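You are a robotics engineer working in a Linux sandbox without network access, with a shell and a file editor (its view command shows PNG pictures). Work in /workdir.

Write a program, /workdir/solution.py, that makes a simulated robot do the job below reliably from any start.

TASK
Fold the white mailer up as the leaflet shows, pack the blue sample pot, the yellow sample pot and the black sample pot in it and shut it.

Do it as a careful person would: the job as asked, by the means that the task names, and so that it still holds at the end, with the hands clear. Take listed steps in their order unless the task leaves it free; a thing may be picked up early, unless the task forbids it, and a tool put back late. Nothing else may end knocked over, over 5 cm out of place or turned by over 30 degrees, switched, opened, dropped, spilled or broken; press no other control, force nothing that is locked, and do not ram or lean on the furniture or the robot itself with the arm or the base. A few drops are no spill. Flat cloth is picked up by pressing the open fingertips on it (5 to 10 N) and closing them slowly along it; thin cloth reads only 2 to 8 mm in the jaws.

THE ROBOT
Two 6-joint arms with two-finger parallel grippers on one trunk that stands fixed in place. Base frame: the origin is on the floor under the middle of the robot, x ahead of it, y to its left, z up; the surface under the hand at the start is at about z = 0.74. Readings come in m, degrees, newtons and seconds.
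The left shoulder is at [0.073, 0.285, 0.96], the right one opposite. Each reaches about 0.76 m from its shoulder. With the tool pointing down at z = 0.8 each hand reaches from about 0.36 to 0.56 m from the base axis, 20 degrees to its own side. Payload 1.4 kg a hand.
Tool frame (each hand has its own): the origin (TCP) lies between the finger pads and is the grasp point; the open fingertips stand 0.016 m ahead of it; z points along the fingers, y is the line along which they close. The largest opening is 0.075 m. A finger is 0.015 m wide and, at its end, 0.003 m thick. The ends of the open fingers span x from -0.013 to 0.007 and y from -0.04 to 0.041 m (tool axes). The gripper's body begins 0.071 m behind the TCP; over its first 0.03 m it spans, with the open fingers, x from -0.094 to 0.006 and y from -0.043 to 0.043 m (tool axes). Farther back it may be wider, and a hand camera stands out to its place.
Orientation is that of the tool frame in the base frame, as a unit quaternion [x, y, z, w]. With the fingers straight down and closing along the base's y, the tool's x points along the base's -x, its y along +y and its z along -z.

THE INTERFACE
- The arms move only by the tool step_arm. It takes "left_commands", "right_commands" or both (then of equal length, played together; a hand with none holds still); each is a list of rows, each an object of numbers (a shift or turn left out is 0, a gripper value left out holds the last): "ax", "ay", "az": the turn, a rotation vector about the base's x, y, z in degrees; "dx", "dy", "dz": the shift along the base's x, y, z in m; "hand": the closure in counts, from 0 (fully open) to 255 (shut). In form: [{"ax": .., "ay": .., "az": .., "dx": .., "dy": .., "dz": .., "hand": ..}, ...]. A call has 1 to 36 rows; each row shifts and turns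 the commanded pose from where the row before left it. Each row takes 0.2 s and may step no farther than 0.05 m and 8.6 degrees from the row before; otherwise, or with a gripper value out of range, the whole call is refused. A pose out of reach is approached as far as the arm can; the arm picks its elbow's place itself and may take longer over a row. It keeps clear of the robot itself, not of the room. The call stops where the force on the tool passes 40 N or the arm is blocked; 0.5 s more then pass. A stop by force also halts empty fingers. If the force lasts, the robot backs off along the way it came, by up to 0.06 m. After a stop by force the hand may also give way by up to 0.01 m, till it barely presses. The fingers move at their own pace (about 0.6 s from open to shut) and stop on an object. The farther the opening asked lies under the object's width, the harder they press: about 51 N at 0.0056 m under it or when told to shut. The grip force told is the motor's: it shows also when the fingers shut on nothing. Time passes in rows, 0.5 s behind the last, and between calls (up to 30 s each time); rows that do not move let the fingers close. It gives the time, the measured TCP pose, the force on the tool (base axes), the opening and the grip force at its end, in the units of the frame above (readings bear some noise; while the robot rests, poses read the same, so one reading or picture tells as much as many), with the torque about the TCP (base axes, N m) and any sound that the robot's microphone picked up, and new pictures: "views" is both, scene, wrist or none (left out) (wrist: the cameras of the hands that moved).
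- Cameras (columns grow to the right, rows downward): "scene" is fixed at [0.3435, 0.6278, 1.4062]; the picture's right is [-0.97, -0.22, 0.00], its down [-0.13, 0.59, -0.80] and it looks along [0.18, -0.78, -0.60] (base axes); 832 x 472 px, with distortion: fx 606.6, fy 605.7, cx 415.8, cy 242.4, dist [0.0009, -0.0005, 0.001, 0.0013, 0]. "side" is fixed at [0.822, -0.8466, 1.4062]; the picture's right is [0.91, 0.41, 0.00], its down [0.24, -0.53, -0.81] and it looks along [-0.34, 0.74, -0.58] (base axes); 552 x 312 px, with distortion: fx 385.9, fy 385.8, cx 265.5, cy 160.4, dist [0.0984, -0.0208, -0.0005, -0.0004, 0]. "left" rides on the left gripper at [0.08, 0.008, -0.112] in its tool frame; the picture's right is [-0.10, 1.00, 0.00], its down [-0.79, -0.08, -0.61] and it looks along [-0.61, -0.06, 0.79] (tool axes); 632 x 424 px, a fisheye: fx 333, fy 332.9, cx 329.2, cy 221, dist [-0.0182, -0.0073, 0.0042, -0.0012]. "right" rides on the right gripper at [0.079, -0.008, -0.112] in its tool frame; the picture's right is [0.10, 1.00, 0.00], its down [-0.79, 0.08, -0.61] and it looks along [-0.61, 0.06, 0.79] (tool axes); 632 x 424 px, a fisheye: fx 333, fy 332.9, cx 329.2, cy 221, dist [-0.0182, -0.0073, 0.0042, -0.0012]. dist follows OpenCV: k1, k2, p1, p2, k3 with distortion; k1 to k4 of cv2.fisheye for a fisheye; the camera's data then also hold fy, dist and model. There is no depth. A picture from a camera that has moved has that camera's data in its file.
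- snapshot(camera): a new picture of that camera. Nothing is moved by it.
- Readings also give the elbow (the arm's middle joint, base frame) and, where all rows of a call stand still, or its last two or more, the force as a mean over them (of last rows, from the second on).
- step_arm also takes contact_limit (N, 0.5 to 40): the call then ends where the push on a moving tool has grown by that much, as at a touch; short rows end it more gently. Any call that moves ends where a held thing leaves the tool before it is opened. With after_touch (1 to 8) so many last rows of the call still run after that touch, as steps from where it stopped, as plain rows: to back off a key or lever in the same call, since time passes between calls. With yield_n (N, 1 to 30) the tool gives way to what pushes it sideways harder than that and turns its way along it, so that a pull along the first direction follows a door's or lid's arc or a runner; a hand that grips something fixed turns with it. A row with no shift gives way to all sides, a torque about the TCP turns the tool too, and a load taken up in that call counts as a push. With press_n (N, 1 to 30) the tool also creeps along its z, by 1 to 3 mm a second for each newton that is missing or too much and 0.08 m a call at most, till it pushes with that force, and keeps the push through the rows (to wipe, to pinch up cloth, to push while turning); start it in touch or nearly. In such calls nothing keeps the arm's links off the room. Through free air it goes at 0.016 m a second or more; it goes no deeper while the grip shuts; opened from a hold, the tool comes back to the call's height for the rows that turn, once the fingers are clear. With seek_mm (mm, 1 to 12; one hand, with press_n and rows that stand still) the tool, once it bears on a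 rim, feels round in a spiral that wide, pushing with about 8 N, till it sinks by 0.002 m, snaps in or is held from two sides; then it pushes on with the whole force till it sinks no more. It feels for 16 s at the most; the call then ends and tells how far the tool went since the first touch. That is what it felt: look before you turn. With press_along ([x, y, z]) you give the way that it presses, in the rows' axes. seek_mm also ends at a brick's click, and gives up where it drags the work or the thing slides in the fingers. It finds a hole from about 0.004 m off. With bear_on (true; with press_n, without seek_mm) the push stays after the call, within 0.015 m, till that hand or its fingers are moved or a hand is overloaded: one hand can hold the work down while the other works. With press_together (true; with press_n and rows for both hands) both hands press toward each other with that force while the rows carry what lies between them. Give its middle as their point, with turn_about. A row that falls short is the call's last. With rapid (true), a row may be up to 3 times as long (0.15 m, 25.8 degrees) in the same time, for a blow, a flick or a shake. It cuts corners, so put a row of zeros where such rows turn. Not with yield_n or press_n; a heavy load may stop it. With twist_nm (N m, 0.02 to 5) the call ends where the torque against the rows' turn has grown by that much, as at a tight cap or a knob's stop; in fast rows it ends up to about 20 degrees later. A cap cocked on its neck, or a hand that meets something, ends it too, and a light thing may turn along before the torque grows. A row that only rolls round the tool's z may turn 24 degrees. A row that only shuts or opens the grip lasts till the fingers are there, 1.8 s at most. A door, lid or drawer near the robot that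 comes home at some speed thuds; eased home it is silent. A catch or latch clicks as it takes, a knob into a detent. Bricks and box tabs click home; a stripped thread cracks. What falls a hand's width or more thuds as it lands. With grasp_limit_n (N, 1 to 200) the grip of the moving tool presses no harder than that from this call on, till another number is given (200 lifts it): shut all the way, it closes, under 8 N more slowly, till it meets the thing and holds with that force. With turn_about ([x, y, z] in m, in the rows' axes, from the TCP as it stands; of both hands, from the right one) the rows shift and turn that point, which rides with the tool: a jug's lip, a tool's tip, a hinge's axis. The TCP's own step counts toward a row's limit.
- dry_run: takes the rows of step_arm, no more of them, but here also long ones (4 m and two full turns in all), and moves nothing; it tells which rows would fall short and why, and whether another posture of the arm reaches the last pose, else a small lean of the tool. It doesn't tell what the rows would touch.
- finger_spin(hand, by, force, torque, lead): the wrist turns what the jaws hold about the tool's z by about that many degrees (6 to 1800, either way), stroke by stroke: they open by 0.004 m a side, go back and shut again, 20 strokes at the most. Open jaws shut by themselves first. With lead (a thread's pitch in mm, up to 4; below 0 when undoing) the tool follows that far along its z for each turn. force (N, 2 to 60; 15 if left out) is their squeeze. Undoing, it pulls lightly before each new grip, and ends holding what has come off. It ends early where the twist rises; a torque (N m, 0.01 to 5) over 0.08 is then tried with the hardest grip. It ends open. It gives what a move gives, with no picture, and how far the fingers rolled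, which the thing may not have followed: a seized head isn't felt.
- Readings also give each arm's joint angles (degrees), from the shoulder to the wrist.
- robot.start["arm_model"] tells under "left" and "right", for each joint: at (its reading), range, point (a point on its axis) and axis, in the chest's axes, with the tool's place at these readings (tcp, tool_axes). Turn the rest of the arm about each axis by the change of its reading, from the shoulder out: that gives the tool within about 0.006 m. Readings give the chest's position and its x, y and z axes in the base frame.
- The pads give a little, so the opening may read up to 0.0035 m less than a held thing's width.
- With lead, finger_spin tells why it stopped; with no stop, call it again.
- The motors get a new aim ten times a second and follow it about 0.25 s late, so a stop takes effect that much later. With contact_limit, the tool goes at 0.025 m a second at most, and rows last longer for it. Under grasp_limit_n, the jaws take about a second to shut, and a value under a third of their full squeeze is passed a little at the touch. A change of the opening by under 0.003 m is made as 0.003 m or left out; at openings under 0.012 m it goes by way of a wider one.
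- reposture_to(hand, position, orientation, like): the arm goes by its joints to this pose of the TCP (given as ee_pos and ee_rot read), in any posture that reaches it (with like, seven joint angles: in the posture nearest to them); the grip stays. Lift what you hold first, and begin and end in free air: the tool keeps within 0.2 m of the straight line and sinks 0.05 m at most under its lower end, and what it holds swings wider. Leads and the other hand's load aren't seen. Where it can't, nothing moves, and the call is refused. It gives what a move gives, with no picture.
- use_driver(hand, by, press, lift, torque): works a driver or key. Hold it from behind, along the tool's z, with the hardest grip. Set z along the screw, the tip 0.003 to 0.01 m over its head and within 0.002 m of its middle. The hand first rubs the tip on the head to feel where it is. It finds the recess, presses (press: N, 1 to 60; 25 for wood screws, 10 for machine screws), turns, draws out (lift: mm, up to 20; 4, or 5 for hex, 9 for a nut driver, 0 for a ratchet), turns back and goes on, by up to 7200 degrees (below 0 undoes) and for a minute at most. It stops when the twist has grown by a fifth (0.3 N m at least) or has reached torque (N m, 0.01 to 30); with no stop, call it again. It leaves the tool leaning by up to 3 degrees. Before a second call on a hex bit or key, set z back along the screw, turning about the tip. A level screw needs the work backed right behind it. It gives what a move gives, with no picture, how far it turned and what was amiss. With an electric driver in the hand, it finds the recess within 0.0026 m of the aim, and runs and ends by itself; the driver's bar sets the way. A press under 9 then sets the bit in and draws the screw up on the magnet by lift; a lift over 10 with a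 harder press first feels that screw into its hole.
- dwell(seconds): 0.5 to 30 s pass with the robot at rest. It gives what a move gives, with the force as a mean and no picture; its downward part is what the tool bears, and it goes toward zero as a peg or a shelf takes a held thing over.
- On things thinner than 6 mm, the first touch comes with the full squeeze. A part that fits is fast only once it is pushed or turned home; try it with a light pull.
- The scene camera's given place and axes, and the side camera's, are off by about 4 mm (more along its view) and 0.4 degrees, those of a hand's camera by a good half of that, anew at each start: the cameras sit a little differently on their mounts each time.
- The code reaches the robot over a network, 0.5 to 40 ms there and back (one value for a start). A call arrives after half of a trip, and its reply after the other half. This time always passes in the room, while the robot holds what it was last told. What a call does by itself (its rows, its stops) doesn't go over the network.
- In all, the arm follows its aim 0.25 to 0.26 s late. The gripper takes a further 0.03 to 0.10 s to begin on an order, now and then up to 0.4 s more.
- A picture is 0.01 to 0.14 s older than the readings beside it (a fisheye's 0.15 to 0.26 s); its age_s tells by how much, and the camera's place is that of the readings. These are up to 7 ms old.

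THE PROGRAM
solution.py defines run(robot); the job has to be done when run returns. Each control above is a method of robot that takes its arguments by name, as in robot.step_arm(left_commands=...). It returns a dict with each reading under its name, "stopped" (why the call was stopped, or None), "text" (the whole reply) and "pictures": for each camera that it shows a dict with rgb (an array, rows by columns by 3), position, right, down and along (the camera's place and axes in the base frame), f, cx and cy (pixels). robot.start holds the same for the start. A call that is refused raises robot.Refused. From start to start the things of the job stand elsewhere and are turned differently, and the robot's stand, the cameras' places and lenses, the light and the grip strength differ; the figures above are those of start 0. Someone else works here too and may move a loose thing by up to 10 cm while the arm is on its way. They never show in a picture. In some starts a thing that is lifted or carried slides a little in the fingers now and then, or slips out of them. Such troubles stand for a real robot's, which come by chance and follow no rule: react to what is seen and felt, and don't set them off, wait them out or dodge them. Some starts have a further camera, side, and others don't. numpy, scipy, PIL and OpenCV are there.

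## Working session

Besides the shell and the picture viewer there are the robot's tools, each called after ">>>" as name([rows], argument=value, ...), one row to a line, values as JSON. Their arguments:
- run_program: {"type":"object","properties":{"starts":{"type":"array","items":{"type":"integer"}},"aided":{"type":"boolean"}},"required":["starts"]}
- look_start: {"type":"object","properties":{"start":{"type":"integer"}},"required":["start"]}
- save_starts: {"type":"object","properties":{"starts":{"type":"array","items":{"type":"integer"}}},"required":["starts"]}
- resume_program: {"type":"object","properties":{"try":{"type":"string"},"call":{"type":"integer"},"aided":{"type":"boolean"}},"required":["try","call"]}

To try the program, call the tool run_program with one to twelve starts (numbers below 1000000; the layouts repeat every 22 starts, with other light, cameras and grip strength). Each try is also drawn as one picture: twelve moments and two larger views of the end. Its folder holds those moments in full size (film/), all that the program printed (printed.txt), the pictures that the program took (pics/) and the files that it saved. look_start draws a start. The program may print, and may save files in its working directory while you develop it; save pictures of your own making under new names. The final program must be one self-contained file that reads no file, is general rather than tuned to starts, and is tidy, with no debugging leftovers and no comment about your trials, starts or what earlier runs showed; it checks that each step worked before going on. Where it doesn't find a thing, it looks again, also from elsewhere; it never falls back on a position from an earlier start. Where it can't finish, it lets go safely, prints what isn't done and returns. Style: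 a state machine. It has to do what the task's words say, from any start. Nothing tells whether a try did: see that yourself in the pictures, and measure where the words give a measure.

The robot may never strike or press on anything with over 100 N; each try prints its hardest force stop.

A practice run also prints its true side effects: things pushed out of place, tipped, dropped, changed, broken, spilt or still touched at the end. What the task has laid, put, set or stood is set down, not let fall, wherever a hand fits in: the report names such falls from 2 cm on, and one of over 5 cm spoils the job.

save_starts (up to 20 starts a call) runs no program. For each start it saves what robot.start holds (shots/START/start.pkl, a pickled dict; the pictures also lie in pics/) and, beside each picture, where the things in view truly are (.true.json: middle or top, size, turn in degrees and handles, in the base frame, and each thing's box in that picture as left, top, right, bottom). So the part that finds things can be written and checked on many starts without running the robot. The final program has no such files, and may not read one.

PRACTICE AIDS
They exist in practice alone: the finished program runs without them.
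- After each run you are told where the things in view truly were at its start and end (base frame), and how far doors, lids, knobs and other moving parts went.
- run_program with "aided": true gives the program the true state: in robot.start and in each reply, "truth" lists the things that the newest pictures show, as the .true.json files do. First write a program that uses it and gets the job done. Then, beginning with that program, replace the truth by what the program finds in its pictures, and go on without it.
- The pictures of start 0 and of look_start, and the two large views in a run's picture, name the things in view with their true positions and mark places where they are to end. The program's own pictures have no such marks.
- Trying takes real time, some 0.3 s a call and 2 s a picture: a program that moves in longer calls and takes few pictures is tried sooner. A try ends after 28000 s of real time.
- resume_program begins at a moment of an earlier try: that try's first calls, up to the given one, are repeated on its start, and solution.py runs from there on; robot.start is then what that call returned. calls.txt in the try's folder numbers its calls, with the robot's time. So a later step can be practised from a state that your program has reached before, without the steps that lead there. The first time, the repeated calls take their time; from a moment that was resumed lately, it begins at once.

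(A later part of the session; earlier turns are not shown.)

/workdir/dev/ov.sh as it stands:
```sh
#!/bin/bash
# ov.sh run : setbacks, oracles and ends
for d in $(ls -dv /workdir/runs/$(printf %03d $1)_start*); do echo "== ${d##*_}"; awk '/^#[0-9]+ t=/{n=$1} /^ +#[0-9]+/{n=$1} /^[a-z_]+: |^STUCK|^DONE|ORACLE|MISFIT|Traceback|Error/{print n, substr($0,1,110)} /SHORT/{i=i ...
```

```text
truly, parts that move: white mailer tuck flap turns from 90 (shut) to 0 (open) degrees: -0 at the start, -0 to 115.2 on the way, 88.6 at the end; white mailer right lid wing turns from 90 (shut) to 0 (open) degrees: 0 at the start, 0 to 172 on the way, 103.3 at the end; white mailer lid turns from 90 (shut) to 0 (open) degrees: -0 at the start, -2.4 to 91 on the way, 91 at the end; white mailer right back ear turns from 90 (shut) to 0 (open) degrees: 0 at the start, 0 to 153.7 on the way, 89.6 at the end; white mailer right inner wall turns from 90 (shut) to 0 (open) degrees: 0 at the start, 0 to 109.8 on the way, 98.8 at the end; white mailer right wall top turns from 90 (shut) to 0 (open) degrees: 0 at the start, 0 to 98 on the way, 80.4 at the end; white mailer right outer wall turns from 90 (shut) to 0 (open) degrees: 0 at the start, -0.1 to 90.4 on the way, 89.6 at the end; white mailer left lid wing turns from 90 (shut) to 0 (open) degrees: 0 at the start, -0.6 to 172 on the way, 103.3 at the end
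DONE #576 t=1016 real=1379 end

start 15: the program ran to its end; ended at 838 s after 476 calls; force stops 0; side effects: none; picture: runs/086_start15/film.png
truly, at the start (base frame, m): white mailer middle [0.462, -0.026, 0.741], turned -42.0 degrees; blue sample pot middle [0.417, 0.255, 0.752], turned 78.0 degrees; white mailer inside top [0.465, -0.023, 0.743], turned -42.0 degrees; yellow sample pot middle [0.507, -0.317, 0.752], turned 128.0 degrees; black sample pot middle [0.338, -0.285, 0.752], turned -110.0 degrees; white mailer left inner wall middle [0.319, 0.104, 0.741], turned to 0.0 degrees (shut 90.0, open 0.0); white mailer left wall top middle [0.344, 0.081, 0.741], turned to 0.0 degrees (shut 90.0, open 0.0); white mailer left front ear middle [0.314, -0.015, 0.741], turned to -0.0 degrees (shut 90.0, open 0.0); white mailer left outer wall middle [0.37, 0.058, 0.741], turned to 0.0 degrees (shut 90.0, open 0.0); white mailer front wall middle [0.4, -0.095, 0.741], turned to 0.0 degrees (shut 90.0, open 0.0); white mailer left back ear middle [0.437, 0.121, 0.741], turned to 0.0 degrees (shut 90.0, open 0.0); white mailer right front ear middle [0.488, -0.173, 0.741], turned to -0.0 degrees (shut 90.0, open 0.0); white mailer back wall middle [0.525, 0.043, 0.741], turned to -0.0 degrees (shut 90.0, open 0.0); white mailer right outer wall middle [0.555, -0.11, 0.741], turned to 0.0 degrees (shut 90.0, open 0.0); white mailer left lid wing middle [0.509, 0.182, 0.741], turned to 0.0 degrees (shut 90.0, open 0.0); white mailer right wall top middle [0.581, -0.134, 0.741], turned to 0.0 degrees (shut 90.0, open 0.0)
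truly, at the end (base frame, m): white mailer middle [0.46, 0.048, 0.741], turned -93.0 degrees; blue sample pot middle [0.483, 0.073, 0.755], turned 82.0 degrees; white mailer inside top [0.464, 0.048, 0.743], turned -93.0 degrees; yellow sample pot middle [0.476, 0.018, 0.755], turned 129.0 degrees; black sample pot middle [0.436, 0.051, 0.755], turned -114.0 degrees; white mailer left front ear middle [0.432, 0.14, 0.772], turned to 89.5 degrees (shut 90.0, open 0.0); white mailer left wall top middle [0.466, 0.138, 0.805], turned to 81.4 degrees (shut 90.0, open 0.0); white mailer left outer wall middle [0.466, 0.142, 0.773], turned to 89.6 degrees (shut 90.0, open 0.0); white mailer left inner wall middle [0.466, 0.134, 0.775], turned to 97.9 degrees (shut 90.0, open 0.0); white mailer left lid wing middle [0.465, 0.125, 0.781], turned to 103.2 degrees (shut 90.0, open 0.0); white mailer left back ear middle [0.499, 0.136, 0.771], turned to 89.6 degrees (shut 90.0, open 0.0); white mailer tuck flap middle [0.402, 0.052, 0.776], turned to 90.3 degrees (shut 90.0, open 0.0); white mailer front wall middle [0.399, 0.052, 0.773], turned to 89.3 degrees (shut 90.0, open 0.0); white mailer lid middle [0.461, 0.048, 0.804], turned to 89.3 degrees (shut 90.0, open 0.0); white mailer right wall top middle [0.455, -0.042, 0.805], turned to 81.4 degrees (shut 90.0, open 0.0); white mailer right front ear middle [0.421, -0.04, 0.772], turned to 89.5 degrees (shut 90.0, open 0.0)
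truly, parts that move: white mailer left inner wall turns from 90 (shut) to 0 (open) degrees: 0 at the start, 0 to 110.9 on the way, 97.9 at the end; white mailer left wall top turns from 90 (shut) to 0 (open) degrees: 0 at the start, 0 to 98.1 on the way, 81.4 at the end; white mailer left front ear turns from 90 (shut) to 0 (open) degrees: -0 at the start, -24.7 to 148.2 on the way, 89.5 at the end; white mailer left outer wall turns from 90 (shut) to 0 (open) degrees: 0 at the start, 0 to 90.4 on the way, 89.6 at the end; white mailer front wall turns from 90 (shut) to 0 (open) degrees: 0 at the start, 0 to 146.9 on the way, 89.3 at the end; white mailer left back ear turns from 90 (shut) to 0 (open) degrees: 0 at the start, 0 to 153.4 on the way, 89.6 at the end; white mailer right front ear turns from 90 (shut) to 0 (open) degrees: -0 at the start, -24.7 to 148.9 on the way, 89.5 at the end; white mailer back wall turns from 90 (shut) to 0 (open) degrees: -0 at the start, -0.5 to 91.2 on the way, 91.1 at the end
DONE #476 t=838 real=1170 end

start 16: the program ran to its end; ended at 772 s after 420 calls; force stops 0; side effects: none; picture: runs/086_start16/film.png
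truly, at the start (base frame, m): white mailer middle [0.488, -0.087, 0.741], turned -17.0 degrees; blue sample pot middle [0.256, 0.108, 0.752], turned 177.0 degrees; white mailer inside top [0.489, -0.084, 0.743], turned -17.0 degrees; yellow sample pot middle [0.372, -0.419, 0.752], turned -121.0 degrees; black sample pot middle [0.571, -0.359, 0.752], turned 36.0 degrees; white mailer left inner wall middle [0.303, -0.031, 0.741], turned to 0.0 degrees (shut 90.0, open 0.0); white mailer left wall top middle [0.335, -0.041, 0.741], turned to 0.0 degrees (shut 90.0, open 0.0); white mailer left back ear middle [0.403, 0.035, 0.741], turned to 0.0 degrees (shut 90.0, open 0.0); white mailer left outer wall middle [0.369, -0.051, 0.741], turned to 0.0 degrees (shut 90.0, open 0.0); white mailer left lid wing middle [0.441, 0.121, 0.741], turned to 0.0 degrees (shut 90.0, open 0.0); white mailer left front ear middle [0.349, -0.141, 0.741], turned to -0.0 degrees (shut 90.0, open 0.0); white mailer front wall middle [0.461, -0.176, 0.741], turned to 0.0 degrees (shut 90.0, open 0.0); white mailer back wall middle [0.515, 0.002, 0.741], turned to -0.0 degrees (shut 90.0, open 0.0); white mailer lid middle [0.542, 0.089, 0.741], turned to -0.0 degrees (shut 90.0, open 0.0); white mailer tuck flap middle [0.568, 0.173, 0.741], turned to -0.0 degrees (shut 90.0, open 0.0); white mailer right front ear middle [0.574, -0.209, 0.741], turned to -0.0 degrees (shut 90.0, open 0.0)
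truly, at the end (base frame, m): white mailer middle [0.443, 0.057, 0.741], turned -93.0 degrees; blue sample pot middle [0.461, 0.082, 0.755], turned -107.0 degrees; white mailer inside top [0.447, 0.057, 0.743], turned -93.0 degrees; black sample pot middle [0.423, 0.058, 0.755], turned 44.0 degrees; white mailer left front ear middle [0.413, 0.148, 0.772], turned to 89.6 degrees (shut 90.0, open 0.0); white mailer left wall top middle [0.447, 0.147, 0.805], turned to 79.8 degrees (shut 90.0, open 0.0); white mailer left outer wall middle [0.448, 0.15, 0.773], turned to 89.6 degrees (shut 90.0, open 0.0); white mailer left inner wall middle [0.447, 0.143, 0.775], turned to 99.4 degrees (shut 90.0, open 0.0); white mailer left lid wing middle [0.447, 0.133, 0.779], turned to 103.2 degrees (shut 90.0, open 0.0); white mailer left back ear middle [0.481, 0.145, 0.771], turned to 89.6 degrees (shut 90.0, open 0.0); white mailer front wall middle [0.382, 0.06, 0.773], turned to 89.3 degrees (shut 90.0, open 0.0); white mailer tuck flap middle [0.385, 0.059, 0.772], turned to 88.5 degrees (shut 90.0, open 0.0); white mailer lid middle [0.444, 0.057, 0.802], turned to 91.1 degrees (shut 90.0, open 0.0); white mailer right wall top middle [0.439, -0.033, 0.805], turned to 79.4 degrees (shut 90.0, open 0.0); white mailer right front ear middle [0.405, -0.032, 0.772], turned to 89.6 degrees (shut 90.0, open 0.0); white mailer right outer wall middle [0.439, -0.037, 0.773], turned to 89.7 degrees (shut 90.0, open 0.0)
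truly, parts that move: white mailer left inner wall turns from 90 (shut) to 0 (open) degrees: 0 at the start, 0 to 110.8 on the way, 99.4 at the end; white mailer left wall top turns from 90 (shut) to 0 (open) degrees: 0 at the start, 0 to 98.2 on the way, 79.8 at the end; white mailer left back ear turns from 90 (shut) to 0 (open) degrees: 0 at the start, 0 to 153.5 on the way, 89.6 at the end; white mailer left outer wall turns from 90 (shut) to 0 (open) degrees: 0 at the start, 0 to 90.4 on the way, 89.6 at the end; white mailer left lid wing turns from 90 (shut) to 0 (open) degrees: 0 at the start, 0 to 172 on the way, 103.2 at the end; white mailer left front ear turns from 90 (shut) to 0 (open) degrees: -0 at the start, -27.2 to 146.8 on the way, 89.6 at the end; white mailer front wall turns from 90 (shut) to 0 (open) degrees: 0 at the start, 0 to 147.8 on the way, 89.3 at the end; white mailer back wall turns from 90 (shut) to 0 (open) degrees: -0 at the start, -0.5 to 91.2 on the way, 91.2 at the end
DONE #420 t=772 real=1172 end

start 17: the program ran to its end; ended at 886 s after 500 calls; force stops 0; side effects: none; picture: runs/086_start17/film.png
truly, at the start (base frame, m): white mailer middle [0.447, 0.221, 0.741], turned 85.0 degrees; blue sample pot middle [0.26, 0.444, 0.752], turned 153.0 degrees; white mailer inside top [0.443, 0.222, 0.743], turned 85.0 degrees; yellow sample pot middle [0.435, -0.225, 0.752], turned -122.0 degrees; black sample pot middle [0.592, -0.186, 0.752], turned 147.0 degrees; white mailer back wall middle [0.354, 0.229, 0.741], turned to -0.0 degrees (shut 90.0, open 0.0); white mailer lid middle [0.263, 0.236, 0.741], turned to -0.0 degrees (shut 90.0, open 0.0); white mailer right back ear middle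 [0.365, 0.346, 0.741], turned to 0.0 degrees (shut 90.0, open 0.0); white mailer right lid wing middle [0.27, 0.341, 0.741], turned to 0.0 degrees (shut 90.0, open 0.0); white mailer right outer wall middle [0.457, 0.346, 0.741], turned to 0.0 degrees (shut 90.0, open 0.0); white mailer left lid wing middle [0.253, 0.131, 0.741], turned to 0.0 degrees (shut 90.0, open 0.0); white mailer left back ear middle [0.346, 0.112, 0.741], turned to 0.0 degrees (shut 90.0, open 0.0); white mailer tuck flap middle [0.175, 0.243, 0.741], turned to -0.0 degrees (shut 90.0, open 0.0); white mailer right wall top middle [0.46, 0.381, 0.741], turned to 0.0 degrees (shut 90.0, open 0.0); white mailer left inner wall middle [0.431, 0.028, 0.741], turned to 0.0 degrees (shut 90.0, open 0.0); white mailer right inner wall middle [0.462, 0.415, 0.741], turned to 0.0 degrees (shut 90.0, open 0.0)
truly, at the end (base frame, m): white mailer middle [0.444, 0.047, 0.742], turned -80.0 degrees; blue sample pot middle [0.462, 0.077, 0.755], turned 96.0 degrees; white mailer inside top [0.448, 0.048, 0.743], turned -80.0 degrees; yellow sample pot middle [0.46, 0.024, 0.755], turned -127.0 degrees; black sample pot middle [0.419, 0.043, 0.755], turned 147.0 degrees; white mailer left wall top middle [0.427, 0.136, 0.805], turned to 80.0 degrees (shut 90.0, open 0.0); white mailer left front ear middle [0.394, 0.129, 0.772], turned to 89.6 degrees (shut 90.0, open 0.0); white mailer left outer wall middle [0.427, 0.139, 0.773], turned to 89.6 degrees (shut 90.0, open 0.0); white mailer left inner wall middle [0.428, 0.132, 0.775], turned to 99.2 degrees (shut 90.0, open 0.0); white mailer left lid wing middle [0.429, 0.122, 0.782], turned to 103.2 degrees (shut 90.0, open 0.0); white mailer left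 back ear middle [0.46, 0.142, 0.771], turned to 89.6 degrees (shut 90.0, open 0.0); white mailer lid middle [0.444, 0.047, 0.805], turned to 89.1 degrees (shut 90.0, open 0.0); white mailer tuck flap middle [0.386, 0.036, 0.776], turned to 90.6 degrees (shut 90.0, open 0.0); white mailer front wall middle [0.383, 0.036, 0.773], turned to 89.4 degrees (shut 90.0, open 0.0); white mailer right lid wing middle [0.462, -0.054, 0.815], turned to -26.9 degrees (shut 90.0, open 0.0); white mailer right front ear middle [0.426, -0.048, 0.772], turned to 89.5 degrees (shut 90.0, open 0.0)
truly, parts that move: white mailer back wall turns from 90 (shut) to 0 (open) degrees: -0 at the start, -0.4 to 91 on the way, 90.9 at the end; white mailer lid turns from 90 (shut) to 0 (open) degrees: -0 at the start, -2.3 to 89.4 on the way, 89.1 at the end; white mailer right back ear turns from 90 (shut) to 0 (open) degrees: 0 at the start, 0 to 153.2 on the way, 89.6 at the end; white mailer right lid wing turns from 90 (shut) to 0 (open) degrees: 0 at the start, -33.3 to 109.5 on the way, -26.9 at the end; white mailer right outer wall turns from 90 (shut) to 0 (open) degrees: 0 at the start, 0 to 90.4 on the way, 89.6 at the end; white mailer left lid wing turns from 90 (shut) to 0 (open) degrees: 0 at the start, 0 to 172 on the way, 103.2 at the end; white mailer left back ear turns from 90 (shut) to 0 (open) degrees: 0 at the start, 0 to 153.6 on the way, 89.6 at the end; white mailer tuck flap turns from 90 (shut) to 0 (open) degrees: -0 at the start, -0 to 114.6 on the way, 90.6 at the end
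DONE #500 t=886 real=1304 end

start 18: the program ran to its end; ended at 827 s after 460 calls; force stops 0; side effects: none; picture: runs/086_start18/film.png
truly, at the start (base frame, m): white mailer middle [0.472, 0.069, 0.741], turned 161.0 degrees; blue sample pot middle [0.457, 0.253, 0.752], turned 131.0 degrees; white mailer inside top [0.471, 0.065, 0.743], turned 161.0 degrees; yellow sample pot middle [0.656, -0.401, 0.752], turned -163.0 degrees; black sample pot middle [0.444, -0.396, 0.752], turned -121.0 degrees; white mailer right wall top middle [0.321, 0.12, 0.741], turned to 0.0 degrees (shut 90.0, open 0.0); white mailer right outer wall middle [0.354, 0.109, 0.741], turned to 0.0 degrees (shut 90.0, open 0.0); white mailer right inner wall middle [0.288, 0.131, 0.741], turned to 0.0 degrees (shut 90.0, open 0.0); white mailer right back ear middle [0.332, 0.02, 0.741], turned to 0.0 degrees (shut 90.0, open 0.0); white mailer right front ear middle [0.39, 0.194, 0.741], turned to -0.0 degrees (shut 90.0, open 0.0); white mailer right lid wing middle [0.313, -0.073, 0.741], turned to 0.0 degrees (shut 90.0, open 0.0); white mailer back wall middle [0.443, -0.019, 0.741], turned to -0.0 degrees (shut 90.0, open 0.0); white mailer front wall middle [0.502, 0.157, 0.741], turned to 0.0 degrees (shut 90.0, open 0.0); white mailer lid middle [0.413, -0.106, 0.741], turned to -0.0 degrees (shut 90.0, open 0.0); white mailer left outer wall middle [0.591, 0.029, 0.741], turned to 0.0 degrees (shut 90.0, open 0.0); white mailer left back ear middle [0.554, -0.055, 0.741], turned to 0.0 degrees (shut 90.0, open 0.0)
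truly, at the end (base frame, m): white mailer middle [0.461, 0.048, 0.742], turned -81.0 degrees; blue sample pot middle [0.48, 0.083, 0.755], turned 149.0 degrees; white mailer inside top [0.465, 0.048, 0.743], turned -81.0 degrees; yellow sample pot middle [0.49, 0.027, 0.755], turned -145.0 degrees; white mailer left wall top middle [0.447, 0.137, 0.805], turned to 81.1 degrees (shut 90.0, open 0.0); white mailer left front ear middle [0.413, 0.131, 0.772], turned to 89.5 degrees (shut 90.0, open 0.0); white mailer left outer wall middle [0.446, 0.14, 0.773], turned to 89.6 degrees (shut 90.0, open 0.0); white mailer left inner wall middle [0.447, 0.133, 0.775], turned to 98.2 degrees (shut 90.0, open 0.0); white mailer left lid wing middle [0.448, 0.123, 0.782], turned to 103.2 degrees (shut 90.0, open 0.0); white mailer left back ear middle [0.48, 0.142, 0.771], turned to 89.6 degrees (shut 90.0, open 0.0); white mailer lid middle [0.462, 0.048, 0.805], turned to 89.2 degrees (shut 90.0, open 0.0); white mailer tuck flap middle [0.403, 0.038, 0.776], turned to 90.4 degrees (shut 90.0, open 0.0); white mailer front wall middle [0.4, 0.038, 0.773], turned to 89.4 degrees (shut 90.0, open 0.0); white mailer right lid wing middle [0.478, -0.054, 0.815], turned to -27.1 degrees (shut 90.0, open 0.0); white mailer right front ear middle [0.442, -0.047, 0.772], turned to 89.5 degrees (shut 90.0, open 0.0); white mailer right wall top middle [0.476, -0.041, 0.804], turned to 95.0 degrees (shut 90.0, open 0.0)
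truly, parts that move: white mailer right wall top turns from 90 (shut) to 0 (open) degrees: 0 at the start, 0 to 98.2 on the way, 95 at the end; white mailer right outer wall turns from 90 (shut) to 0 (open) degrees: 0 at the start, 0 to 90.4 on the way, 89.6 at the end; white mailer right inner wall turns from 90 (shut) to 0 (open) degrees: 0 at the start, 0 to 110 on the way, 85.3 at the end; white mailer right back ear turns from 90 (shut) to 0 (open) degrees: 0 at the start, 0 to 153.6 on the way, 89.6 at the end; white mailer right front ear turns from 90 (shut) to 0 (open) degrees: -0 at the start, -27.8 to 150.8 on the way, 89.5 at the end; white mailer right lid wing turns from 90 (shut) to 0 (open) degrees: 0 at the start, -31 to 109.2 on the way, -27.1 at the end; white mailer back wall turns from 90 (shut) to 0 (open) degrees: -0 at the start, -0.2 to 91.1 on the way, 91 at the end; white mailer front wall turns from 90 (shut) to 0 (open) degrees: 0 at the start, 0 to 148.1 on the way, 89.4 at the end
DONE #460 t=827 real=1250 end

start 19: the program ran to its end; ended at 940 s after 507 calls; force stops 0; side effects: none; picture: runs/086_start19/film.png
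truly, at the start (base frame, m): white mailer middle [0.394, -0.077, 0.741], turned -58.0 degrees; blue sample pot middle [0.426, 0.182, 0.752], turned 51.0 degrees; white mailer inside top [0.397, -0.074, 0.743], turned -58.0 degrees; yellow sample pot middle [0.3, -0.312, 0.752], turned 85.0 degrees; black sample pot middle [0.354, -0.438, 0.752], turned 166.0 degrees; white mailer left front ear middle [0.254, -0.025, 0.741], turned to -0.0 degrees (shut 90.0, open 0.0); white mailer left outer wall middle [0.328, 0.03, 0.741], turned to 0.0 degrees (shut 90.0, open 0.0); white mailer left wall top middle [0.31, 0.059, 0.741], turned to 0.0 degrees (shut 90.0, open 0.0); white mailer left inner wall middle [0.291, 0.088, 0.741], turned to 0.0 degrees (shut 90.0, open 0.0); white mailer left back ear middle [0.41, 0.072, 0.741], turned to 0.0 degrees (shut 90.0, open 0.0); white mailer front wall middle [0.315, -0.126, 0.741], turned to 0.0 degrees (shut 90.0, open 0.0); white mailer right front ear middle [0.378, -0.225, 0.741], turned to -0.0 degrees (shut 90.0, open 0.0); white mailer back wall middle [0.473, -0.027, 0.741], turned to -0.0 degrees (shut 90.0, open 0.0); white mailer left lid wing middle [0.496, 0.111, 0.741], turned to 0.0 degrees (shut 90.0, open 0.0); white mailer right outer wall middle [0.46, -0.183, 0.741], turned to 0.0 degrees (shut 90.0, open 0.0); white mailer right wall top middle [0.479, -0.212, 0.741], turned to 0.0 degrees (shut 90.0, open 0.0)
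truly, at the end (base frame, m): white mailer middle [0.451, 0.067, 0.741], turned -81.0 degrees; blue sample pot middle [0.464, 0.098, 0.755], turned 82.0 degrees; white mailer inside top [0.455, 0.068, 0.743], turned -81.0 degrees; yellow sample pot middle [0.471, 0.041, 0.755], turned 100.0 degrees; black sample pot middle [0.426, 0.064, 0.755], turned -155.0 degrees; white mailer left wall top middle [0.437, 0.157, 0.805], turned to 82.6 degrees (shut 90.0, open 0.0); white mailer left front ear middle [0.403, 0.151, 0.772], turned to 89.5 degrees (shut 90.0, open 0.0); white mailer left outer wall middle [0.436, 0.16, 0.773], turned to 89.6 degrees (shut 90.0, open 0.0); white mailer left inner wall middle [0.437, 0.153, 0.774], turned to 96.6 degrees (shut 90.0, open 0.0); white mailer left lid wing middle [0.439, 0.143, 0.779], turned to 103.2 degrees (shut 90.0, open 0.0); white mailer left back ear middle [0.47, 0.162, 0.771], turned to 89.6 degrees (shut 90.0, open 0.0); white mailer lid middle [0.451, 0.068, 0.802], turned to 91.2 degrees (shut 90.0, open 0.0); white mailer front wall middle [0.39, 0.058, 0.773], turned to 89.3 degrees (shut 90.0, open 0.0); white mailer tuck flap middle [0.393, 0.058, 0.772], turned to 88.4 degrees (shut 90.0, open 0.0); white mailer right front ear middle [0.431, -0.027, 0.772], turned to 89.5 degrees (shut 90.0, open 0.0); white mailer right wall top middle [0.465, -0.022, 0.805], turned to 80.3 degrees (shut 90.0, open 0.0)
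truly, parts that move: white mailer left front ear turns from 90 (shut) to 0 (open) degrees: -0 at the start, -16.4 to 147.6 on the way, 89.5 at the end; white mailer left outer wall turns from 90 (shut) to 0 (open) degrees: 0 at the start, 0 to 90.4 on the way, 89.6 at the end; white mailer left wall top turns from 90 (shut) to 0 (open) degrees: 0 at the start, -0.1 to 98.1 on the way, 82.6 at the end; white mailer left inner wall turns from 90 (shut) to 0 (open) degrees: 0 at the start, 0 to 110.5 on the way, 96.6 at the end; white mailer left back ear turns from 90 (shut) to 0 (open) degrees: 0 at the start, 0 to 153.3 on the way, 89.6 at the end; white mailer front wall turns from 90 (shut) to 0 (open) degrees: 0 at the start, 0 to 143.8 on the way, 89.3 at the end; white mailer right front ear turns from 90 (shut) to 0 (open) degrees: -0 at the start, -16.4 to 148.7 on the way, 89.5 at the end; white mailer back wall turns from 90 (shut) to 0 (open) degrees: -0 at the start, -0.4 to 91.2 on the way, 91.2 at the end
DONE #507 t=940 real=1287 end

start 20: the program ran to its end; ended at 958 s after 523 calls; force stops 0; side effects: none; picture: runs/086_start20/film.png
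truly, at the start (base frame, m): white mailer middle [0.555, 0.092, 0.741], turned 79.0 degrees; blue sample pot middle [0.473, 0.445, 0.752], turned 128.0 degrees; white mailer inside top [0.551, 0.092, 0.743], turned 79.0 degrees; yellow sample pot middle [0.563, -0.227, 0.752], turned -98.0 degrees; black sample pot middle [0.657, -0.267, 0.752], turned 25.0 degrees; white mailer right lid wing middle [0.393, 0.231, 0.741], turned to 0.0 degrees (shut 90.0, open 0.0); white mailer tuck flap middle [0.288, 0.144, 0.741], turned to -0.0 degrees (shut 90.0, open 0.0); white mailer lid middle [0.374, 0.127, 0.741], turned to -0.0 degrees (shut 90.0, open 0.0); white mailer right back ear middle [0.487, 0.224, 0.741], turned to 0.0 degrees (shut 90.0, open 0.0); white mailer back wall middle [0.463, 0.109, 0.741], turned to -0.0 degrees (shut 90.0, open 0.0); white mailer left lid wing middle [0.353, 0.024, 0.741], turned to 0.0 degrees (shut 90.0, open 0.0); white mailer left back ear middle [0.442, -0.006, 0.741], turned to 0.0 degrees (shut 90.0, open 0.0); white mailer right outer wall middle [0.579, 0.214, 0.741], turned to 0.0 degrees (shut 90.0, open 0.0); white mailer right wall top middle [0.585, 0.249, 0.741], turned to 0.0 degrees (shut 90.0, open 0.0); white mailer right inner wall middle [0.592, 0.282, 0.741], turned to 0.0 degrees (shut 90.0, open 0.0); white mailer left outer wall middle [0.531, -0.031, 0.741], turned to 0.0 degrees (shut 90.0, open 0.0)
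truly, at the end (base frame, m): white mailer middle [0.443, 0.044, 0.741], turned -82.0 degrees; blue sample pot middle [0.459, 0.077, 0.755], turned 117.0 degrees; white mailer inside top [0.447, 0.045, 0.743], turned -82.0 degrees; yellow sample pot middle [0.462, 0.017, 0.755], turned -100.0 degrees; black sample pot middle [0.417, 0.039, 0.755], turned 32.0 degrees; white mailer left wall top middle [0.431, 0.133, 0.805], turned to 81.0 degrees (shut 90.0, open 0.0); white mailer left front ear middle [0.397, 0.129, 0.772], turned to 89.5 degrees (shut 90.0, open 0.0); white mailer left outer wall middle [0.43, 0.137, 0.773], turned to 89.6 degrees (shut 90.0, open 0.0); white mailer left inner wall middle [0.431, 0.13, 0.775], turned to 98.3 degrees (shut 90.0, open 0.0); white mailer left lid wing middle [0.433, 0.12, 0.779], turned to 103.1 degrees (shut 90.0, open 0.0); white mailer left back ear middle [0.464, 0.138, 0.771], turned to 89.6 degrees (shut 90.0, open 0.0); white mailer lid middle [0.444, 0.044, 0.802], turned to 91.2 degrees (shut 90.0, open 0.0); white mailer front wall middle [0.382, 0.035, 0.773], turned to 89.3 degrees (shut 90.0, open 0.0); white mailer tuck flap middle [0.385, 0.036, 0.772], turned to 88.4 degrees (shut 90.0, open 0.0); white mailer right front ear middle [0.422, -0.05, 0.772], turned to 89.6 degrees (shut 90.0, open 0.0); white mailer right wall top middle [0.456, -0.045, 0.805], turned to 79.9 degrees (shut 90.0, open 0.0)
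truly, parts that move: white mailer right lid wing turns from 90 (shut) to 0 (open) degrees: 0 at the start, -1.8 to 172 on the way, 103.2 at the end; white mailer tuck flap turns from 90 (shut) to 0 (open) degrees: -0 at the start, -0 to 115.2 on the way, 88.4 at the end; white mailer lid turns from 90 (shut) to 0 (open) degrees: -0 at the start, -0.2 to 91.2 on the way, 91.2 at the end; white mailer right back ear turns from 90 (shut) to 0 (open) degrees: 0 at the start, 0 to 153.4 on the way, 89.6 at the end; white mailer back wall turns from 90 (shut) to 0 (open) degrees: -0 at the start, -0.3 to 91.2 on the way, 91.2 at the end; white mailer left lid wing turns from 90 (shut) to 0 (open) degrees: 0 at the start, -0.4 to 172 on the way, 103.1 at the end; white mailer left back ear turns from 90 (shut) to 0 (open) degrees: 0 at the start, 0 to 154.2 on the way, 89.6 at the end; white mailer right outer wall turns from 90 (shut) to 0 (open) degrees: 0 at the start, 0 to 90.4 on the way, 89.6 at the end
DONE #523 t=958 real=1439 end

start 21: the program ran to its end; ended at 1027 s after 558 calls; force stops 0; side effects: none; picture: runs/086_start21/film.png
truly, at the start (base frame, m): white mailer middle [0.446, -0.058, 0.741], turned 4.0 degrees; blue sample pot middle [0.27, 0.347, 0.752], turned 133.0 degrees; white mailer inside top [0.445, -0.054, 0.743], turned 4.0 degrees; yellow sample pot middle [0.394, -0.329, 0.752], turned -12.0 degrees; black sample pot middle [0.429, -0.26, 0.752], turned -172.0 degrees; white mailer left front ear middle [0.334, -0.157, 0.741], turned to -0.0 degrees (shut 90.0, open 0.0); white mailer front wall middle [0.452, -0.151, 0.741], turned to 0.0 degrees (shut 90.0, open 0.0); white mailer left back ear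 middle [0.323, 0.026, 0.741], turned to 0.0 degrees (shut 90.0, open 0.0); white mailer left outer wall middle [0.321, -0.066, 0.741], turned to 0.0 degrees (shut 90.0, open 0.0); white mailer left wall top middle [0.286, -0.068, 0.741], turned to 0.0 degrees (shut 90.0, open 0.0); white mailer left lid wing middle [0.329, 0.12, 0.741], turned to 0.0 degrees (shut 90.0, open 0.0); white mailer left inner wall middle [0.252, -0.07, 0.741], turned to 0.0 degrees (shut 90.0, open 0.0); white mailer lid middle [0.434, 0.126, 0.741], turned to -0.0 degrees (shut 90.0, open 0.0); white mailer back wall middle [0.44, 0.035, 0.741], turned to -0.0 degrees (shut 90.0, open 0.0); white mailer tuck flap middle [0.429, 0.213, 0.741], turned to -0.0 degrees (shut 90.0, open 0.0); white mailer right front ear middle [0.569, -0.142, 0.741], turned to -0.0 degrees (shut 90.0, open 0.0)
truly, at the end (base frame, m): white mailer middle [0.439, 0.039, 0.741], turned -82.0 degrees; blue sample pot middle [0.462, 0.072, 0.755], turned 97.0 degrees; yellow sample pot middle [0.465, 0.016, 0.755], turned -2.0 degrees; black sample pot middle [0.416, 0.035, 0.755], turned -167.0 degrees; white mailer left wall top middle [0.426, 0.128, 0.805], turned to 79.8 degrees (shut 90.0, open 0.0); white mailer left front ear middle [0.392, 0.123, 0.772], turned to 89.6 degrees (shut 90.0, open 0.0); white mailer left outer wall middle [0.426, 0.131, 0.773], turned to 89.6 degrees (shut 90.0, open 0.0); white mailer left inner wall middle [0.427, 0.124, 0.775], turned to 99.5 degrees (shut 90.0, open 0.0); white mailer left lid wing middle [0.429, 0.115, 0.779], turned to 103.1 degrees (shut 90.0, open 0.0); white mailer left back ear middle [0.459, 0.133, 0.771], turned to 89.6 degrees (shut 90.0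, open 0.0); white mailer lid middle [0.44, 0.039, 0.802], turned to 91.2 degrees (shut 90.0, open 0.0); white mailer right front ear middle [0.419, -0.055, 0.772], turned to 89.5 degrees (shut 90.0, open 0.0); white mailer front wall middle [0.378, 0.03, 0.773], turned to 89.4 degrees (shut 90.0, open 0.0); white mailer tuck flap middle [0.381, 0.03, 0.772], turned to 88.3 degrees (shut 90.0, open 0.0); white mailer right wall top middle [0.453, -0.05, 0.805], turned to 80.3 degrees (shut 90.0, open 0.0); white mailer right outer wall middle [0.453, -0.053, 0.773], turned to 89.6 degrees (shut 90.0, open 0.0)
truly, parts that move: white mailer left front ear turns from 90 (shut) to 0 (open) degrees: -0 at the start, -27.8 to 150.8 on the way, 89.6 at the end; white mailer front wall turns from 90 (shut) to 0 (open) degrees: 0 at the start, 0 to 148.4 on the way, 89.4 at the end; white mailer left back ear turns from 90 (shut) to 0 (open) degrees: 0 at the start, 0 to 153.9 on the way, 89.6 at the end; white mailer left outer wall turns from 90 (shut) to 0 (open) degrees: 0 at the start, 0 to 90.4 on the way, 89.6 at the end; white mailer left wall top turns from 90 (shut) to 0 (open) degrees: 0 at the start, -0.1 to 98.1 on the way, 79.8 at the end; white mailer left lid wing turns from 90 (shut) to 0 (open) degrees: 0 at the start, 0 to 172 on the way, 103.1 at the end; white mailer left inner wall turns from 90 (shut) to 0 (open) degrees: 0 at the start, -0.1 to 109.8 on the way, 99.5 at the end; white mailer lid turns from 90 (shut) to 0 (open) degrees: -0 at the start, -0.9 to 91.2 on the way, 91.2 at the end
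      true [-1.4 -1.3 -0.8] 0 l 91 tf 88 lW 103 rW 103? #558 t=1027 real=1404 end

start 1: the program ran to its end; ended at 822 s after 460 calls; force stops 0; side effects: none; picture: runs/086_start1/film.png
truly, at the start (base frame, m): white mailer middle [0.452, 0.123, 0.741], turned -71.0 degrees; blue sample pot middle [0.558, 0.372, 0.752], turned -11.0 degrees; white mailer inside top [0.456, 0.125, 0.743], turned -71.0 degrees; yellow sample pot middle [0.564, -0.135, 0.752], turned 113.0 degrees; black sample pot middle [0.472, -0.194, 0.752], turned -176.0 degrees; white mailer left front ear middle [0.326, 0.203, 0.741], turned to -0.0 degrees (shut 90.0, open 0.0); white mailer left wall top middle [0.399, 0.274, 0.741], turned to 0.0 degrees (shut 90.0, open 0.0); white mailer left outer wall middle [0.41, 0.241, 0.741], turned to 0.0 degrees (shut 90.0, open 0.0); white mailer left inner wall middle [0.387, 0.306, 0.741], turned to 0.0 degrees (shut 90.0, open 0.0); white mailer front wall middle [0.365, 0.092, 0.741], turned to 0.0 degrees (shut 90.0, open 0.0); white mailer left back ear middle [0.499, 0.264, 0.741], turned to 0.0 degrees (shut 90.0, open 0.0); white mailer back wall middle [0.54, 0.154, 0.741], turned to -0.0 degrees (shut 90.0, open 0.0); white mailer right front ear middle [0.405, -0.018, 0.741], turned to -0.0 degrees (shut 90.0, open 0.0); white mailer left lid wing middle [0.592, 0.284, 0.741], turned to 0.0 degrees (shut 90.0, open 0.0); white mailer right outer wall middle [0.494, 0.005, 0.741], turned to 0.0 degrees (shut 90.0, open 0.0); white mailer lid middle [0.626, 0.185, 0.741], turned to -0.0 degrees (shut 90.0, open 0.0)
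truly, at the end (base frame, m): white mailer middle [0.454, 0.058, 0.742], turned -90.0 degrees; blue sample pot middle [0.469, 0.084, 0.755], turned -16.0 degrees; black sample pot middle [0.429, 0.057, 0.755], turned 171.0 degrees; white mailer left wall top middle [0.455, 0.148, 0.805], turned to 82.1 degrees (shut 90.0, open 0.0); white mailer left front ear middle [0.42, 0.148, 0.772], turned to 89.5 degrees (shut 90.0, open 0.0); white mailer left outer wall middle [0.455, 0.151, 0.773], turned to 89.6 degrees (shut 90.0, open 0.0); white mailer left inner wall middle [0.455, 0.144, 0.774], turned to 97.2 degrees (shut 90.0, open 0.0); white mailer left lid wing middle [0.454, 0.134, 0.782], turned to 103.2 degrees (shut 90.0, open 0.0); white mailer left back ear middle [0.488, 0.147, 0.771], turned to 89.6 degrees (shut 90.0, open 0.0); white mailer tuck flap middle [0.395, 0.058, 0.776], turned to 90.5 degrees (shut 90.0, open 0.0); white mailer front wall middle [0.392, 0.058, 0.773], turned to 89.5 degrees (shut 90.0, open 0.0); white mailer lid middle [0.455, 0.058, 0.805], turned to 89.1 degrees (shut 90.0, open 0.0); white mailer right lid wing middle [0.453, -0.045, 0.815], turned to -27.1 degrees (shut 90.0, open 0.0); white mailer right wall top middle [0.453, -0.033, 0.804], turned to 95.0 degrees (shut 90.0, open 0.0); white mailer right front ear middle [0.419, -0.032, 0.772], turned to 89.5 degrees (shut 90.0, open 0.0); white mailer right outer wall middle [0.453, -0.036, 0.773], turned to 89.6 degrees (shut 90.0, open 0.0)
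truly, parts that move: white mailer left front ear turns from 90 (shut) to 0 (open) degrees: -0 at the start, -27.8 to 150.2 on the way, 89.5 at the end; white mailer left wall top turns from 90 (shut) to 0 (open) degrees: 0 at the start, 0 to 98.2 on the way, 82.1 at the end; white mailer left outer wall turns from 90 (shut) to 0 (open) degrees: 0 at the start, -0.3 to 90.4 on the way, 89.6 at the end; white mailer left inner wall turns from 90 (shut) to 0 (open) degrees: 0 at the start, 0 to 110.5 on the way, 97.2 at the end; white mailer front wall turns from 90 (shut) to 0 (open) degrees: 0 at the start, 0 to 148.3 on the way, 89.5 at the end; white mailer left back ear turns from 90 (shut) to 0 (open) degrees: 0 at the start, 0 to 153.4 on the way, 89.6 at the end; white mailer back wall turns from 90 (shut) to 0 (open) degrees: -0 at the start, -0.2 to 91 on the way, 90.9 at the end; white mailer right front ear turns from 90 (shut) to 0 (open) degrees: -0 at the start, -27.8 to 150.9 on the way, 89.5 at the end
DONE #460 t=822 real=1166 end

start 10: the program ran to its end; ended at 843 s after 465 calls; force stops 0; side effects: none; picture: runs/086_start10/film.png
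truly, at the start (base frame, m): white mailer middle [0.412, -0.077, 0.741], turned -106.0 degrees; blue sample pot middle [0.348, 0.216, 0.752], turned -41.0 degrees; white mailer inside top [0.416, -0.078, 0.743], turned -106.0 degrees; yellow sample pot middle [0.345, -0.417, 0.752], turned -160.0 degrees; black sample pot middle [0.464, -0.329, 0.752], turned -159.0 degrees; white mailer right inner wall middle [0.357, -0.263, 0.741], turned to 0.0 degrees (shut 90.0, open 0.0); white mailer right wall top middle [0.367, -0.23, 0.741], turned to 0.0 degrees (shut 90.0, open 0.0); white mailer left front ear middle [0.357, 0.062, 0.741], turned to -0.0 degrees (shut 90.0, open 0.0); white mailer right front ear middle [0.291, -0.164, 0.741], turned to -0.0 degrees (shut 90.0, open 0.0); white mailer right outer wall middle [0.377, -0.197, 0.741], turned to 0.0 degrees (shut 90.0, open 0.0); white mailer front wall middle [0.323, -0.051, 0.741], turned to 0.0 degrees (shut 90.0, open 0.0); white mailer left outer wall middle [0.447, 0.043, 0.741], turned to 0.0 degrees (shut 90.0, open 0.0); white mailer right back ear middle [0.467, -0.215, 0.741], turned to 0.0 degrees (shut 90.0, open 0.0); white mailer left wall top middle [0.457, 0.077, 0.741], turned to 0.0 degrees (shut 90.0, open 0.0); white mailer left inner wall middle [0.466, 0.109, 0.741], turned to 0.0 degrees (shut 90.0, open 0.0); white mailer back wall middle [0.501, -0.103, 0.741], turned to -0.0 degrees (shut 90.0, open 0.0)
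truly, at the end (base frame, m): white mailer middle [0.443, 0.047, 0.741], turned -81.0 degrees; blue sample pot middle [0.447, 0.078, 0.755], turned -15.0 degrees; white mailer inside top [0.447, 0.048, 0.743], turned -81.0 degrees; yellow sample pot middle [0.465, 0.022, 0.755], turned -130.0 degrees; black sample pot middle [0.416, 0.041, 0.755], turned -142.0 degrees; white mailer left wall top middle [0.429, 0.136, 0.805], turned to 80.5 degrees (shut 90.0, open 0.0); white mailer left front ear middle [0.395, 0.131, 0.772], turned to 89.5 degrees (shut 90.0, open 0.0); white mailer left outer wall middle [0.428, 0.139, 0.773], turned to 89.6 degrees (shut 90.0, open 0.0); white mailer left inner wall middle [0.429, 0.132, 0.775], turned to 98.7 degrees (shut 90.0, open 0.0); white mailer left lid wing middle [0.431, 0.123, 0.779], turned to 103.2 degrees (shut 90.0, open 0.0); white mailer left back ear middle [0.462, 0.141, 0.771], turned to 89.6 degrees (shut 90.0, open 0.0); white mailer lid middle [0.443, 0.047, 0.802], turned to 91.0 degrees (shut 90.0, open 0.0); white mailer front wall middle [0.382, 0.037, 0.773], turned to 89.2 degrees (shut 90.0, open 0.0); white mailer tuck flap middle [0.385, 0.038, 0.772], turned to 88.6 degrees (shut 90.0, open 0.0); white mailer right front ear middle [0.423, -0.047, 0.772], turned to 89.5 degrees (shut 90.0, open 0.0); white mailer right wall top middle [0.457, -0.042, 0.805], turned to 81.0 degrees (shut 90.0, open 0.0)
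truly, parts that move: white mailer right inner wall turns from 90 (shut) to 0 (open) degrees: 0 at the start, 0 to 110.5 on the way, 98.3 at the end; white mailer right wall top turns from 90 (shut) to 0 (open) degrees: 0 at the start, 0 to 98.1 on the way, 81 at the end; white mailer left front ear turns from 90 (shut) to 0 (open) degrees: -0 at the start, -14 to 149 on the way, 89.5 at the end; white mailer right front ear turns from 90 (shut) to 0 (open) degrees: -0 at the start, -14 to 149 on the way, 89.5 at the end; white mailer right outer wall turns from 90 (shut) to 0 (open) degrees: 0 at the start, 0 to 90.4 on the way, 89.6 at the end; white mailer front wall turns from 90 (shut) to 0 (open) degrees: 0 at the start, 0 to 143 on the way, 89.2 at the end; white mailer left outer wall turns from 90 (shut) to 0 (open) degrees: 0 at the start, 0 to 90.4 on the way, 89.6 at the end; white mailer right back ear turns from 90 (shut) to 0 (open) degrees: 0 at the start, 0 to 153.5 on the way, 89.6 at the end
DONE #465 t=843 real=1180 end
```

```bash
cd /workdir; dev/ov.sh 86
```

```text
== start1
#182   MISFIT rfe 1/-12 
    x2
#193   MISFIT rfe 0/-12 
    x4
#435   MISFIT rW 172/4 
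#459   MISFIT rW 100/-27 row 102/90 
#460 DONE
== start10
#464   MISFIT row 103/90 
#465 DONE
== start12
#94  right hand SHORT: row 2 (row 2: the arm can't take that pose from this posture; short by 0.012 m and 0.0 degrees)
#96  right hand SHORT: row 4 (row 4: the arm can't take that pose from this posture; short by 0.01 m and 0.0 degrees)
#99  right hand SHORT: row 2 (row 2: the arm can't take that pose from this posture; short by 0.02 m and 0.0 degrees)
#126  right hand SHORT: row 2 (row 2: the arm is stretched; short by 0.006 m and 0.0 degrees)
#488 DONE
== start13
#208   MISFIT rfe 2/-12 
#482 DONE
== start14
#282   MISFIT rfe 0/-12 
#282 raise_front_wall: the front wall does not stay up
#293 ! left hand SHORT: row 9 (row 9: joint 4 at its end (1 is at the shoulder); short by 0.006 m and 3.0 degrees)
#301   MISFIT lfe 0/-12 
#424 ! left hand SHORT: row 9 (row 9: joint 4 at its end (1 is at the shoulder); short by 0.004 m and 1.0 degrees)
#576 DONE
== start15
#371 pack_pots: the yellow pot is not where it was seen
#476 DONE
== start16
#419   MISFIT row 102/90 
#420 DONE
== start17
#218   MISFIT lfe 1/-12 
#226   MISFIT lfe 0/-12 
#476   MISFIT rW 172/4 
#499   MISFIT rW 100/-27 
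#500 DONE
== start18
#182 ! left hand SHORT: row 9 (row 9: joint 4 at its end (1 is at the shoulder); short by 0.005 m and 2.0 degrees)
#190   MISFIT lfe 0/-12 
#436   MISFIT rW 172/4 
#459   MISFIT rW 100/-27 
#460 DONE
== start19
#213  right hand SHORT: row 14 (row 14: the arm can't take that pose from this posture; short by 0.002 m and 6.0 degrees)
#310  right hand SHORT: row 9 (row 9: joint 4 at its end (1 is at the shoulder); short by 0.009 m and 3.0 degrees)
#507 DONE
== start20
#486   MISFIT pose[-0.9 -6.5 -0.5]
#523 DONE
== start21
#485   MISFIT pose[-2.4 -6.9 -1.1]
#533   MISFIT pose[-3.5 -4.2 -0.8]
#546 STUCK shut_lid it kept failing
```

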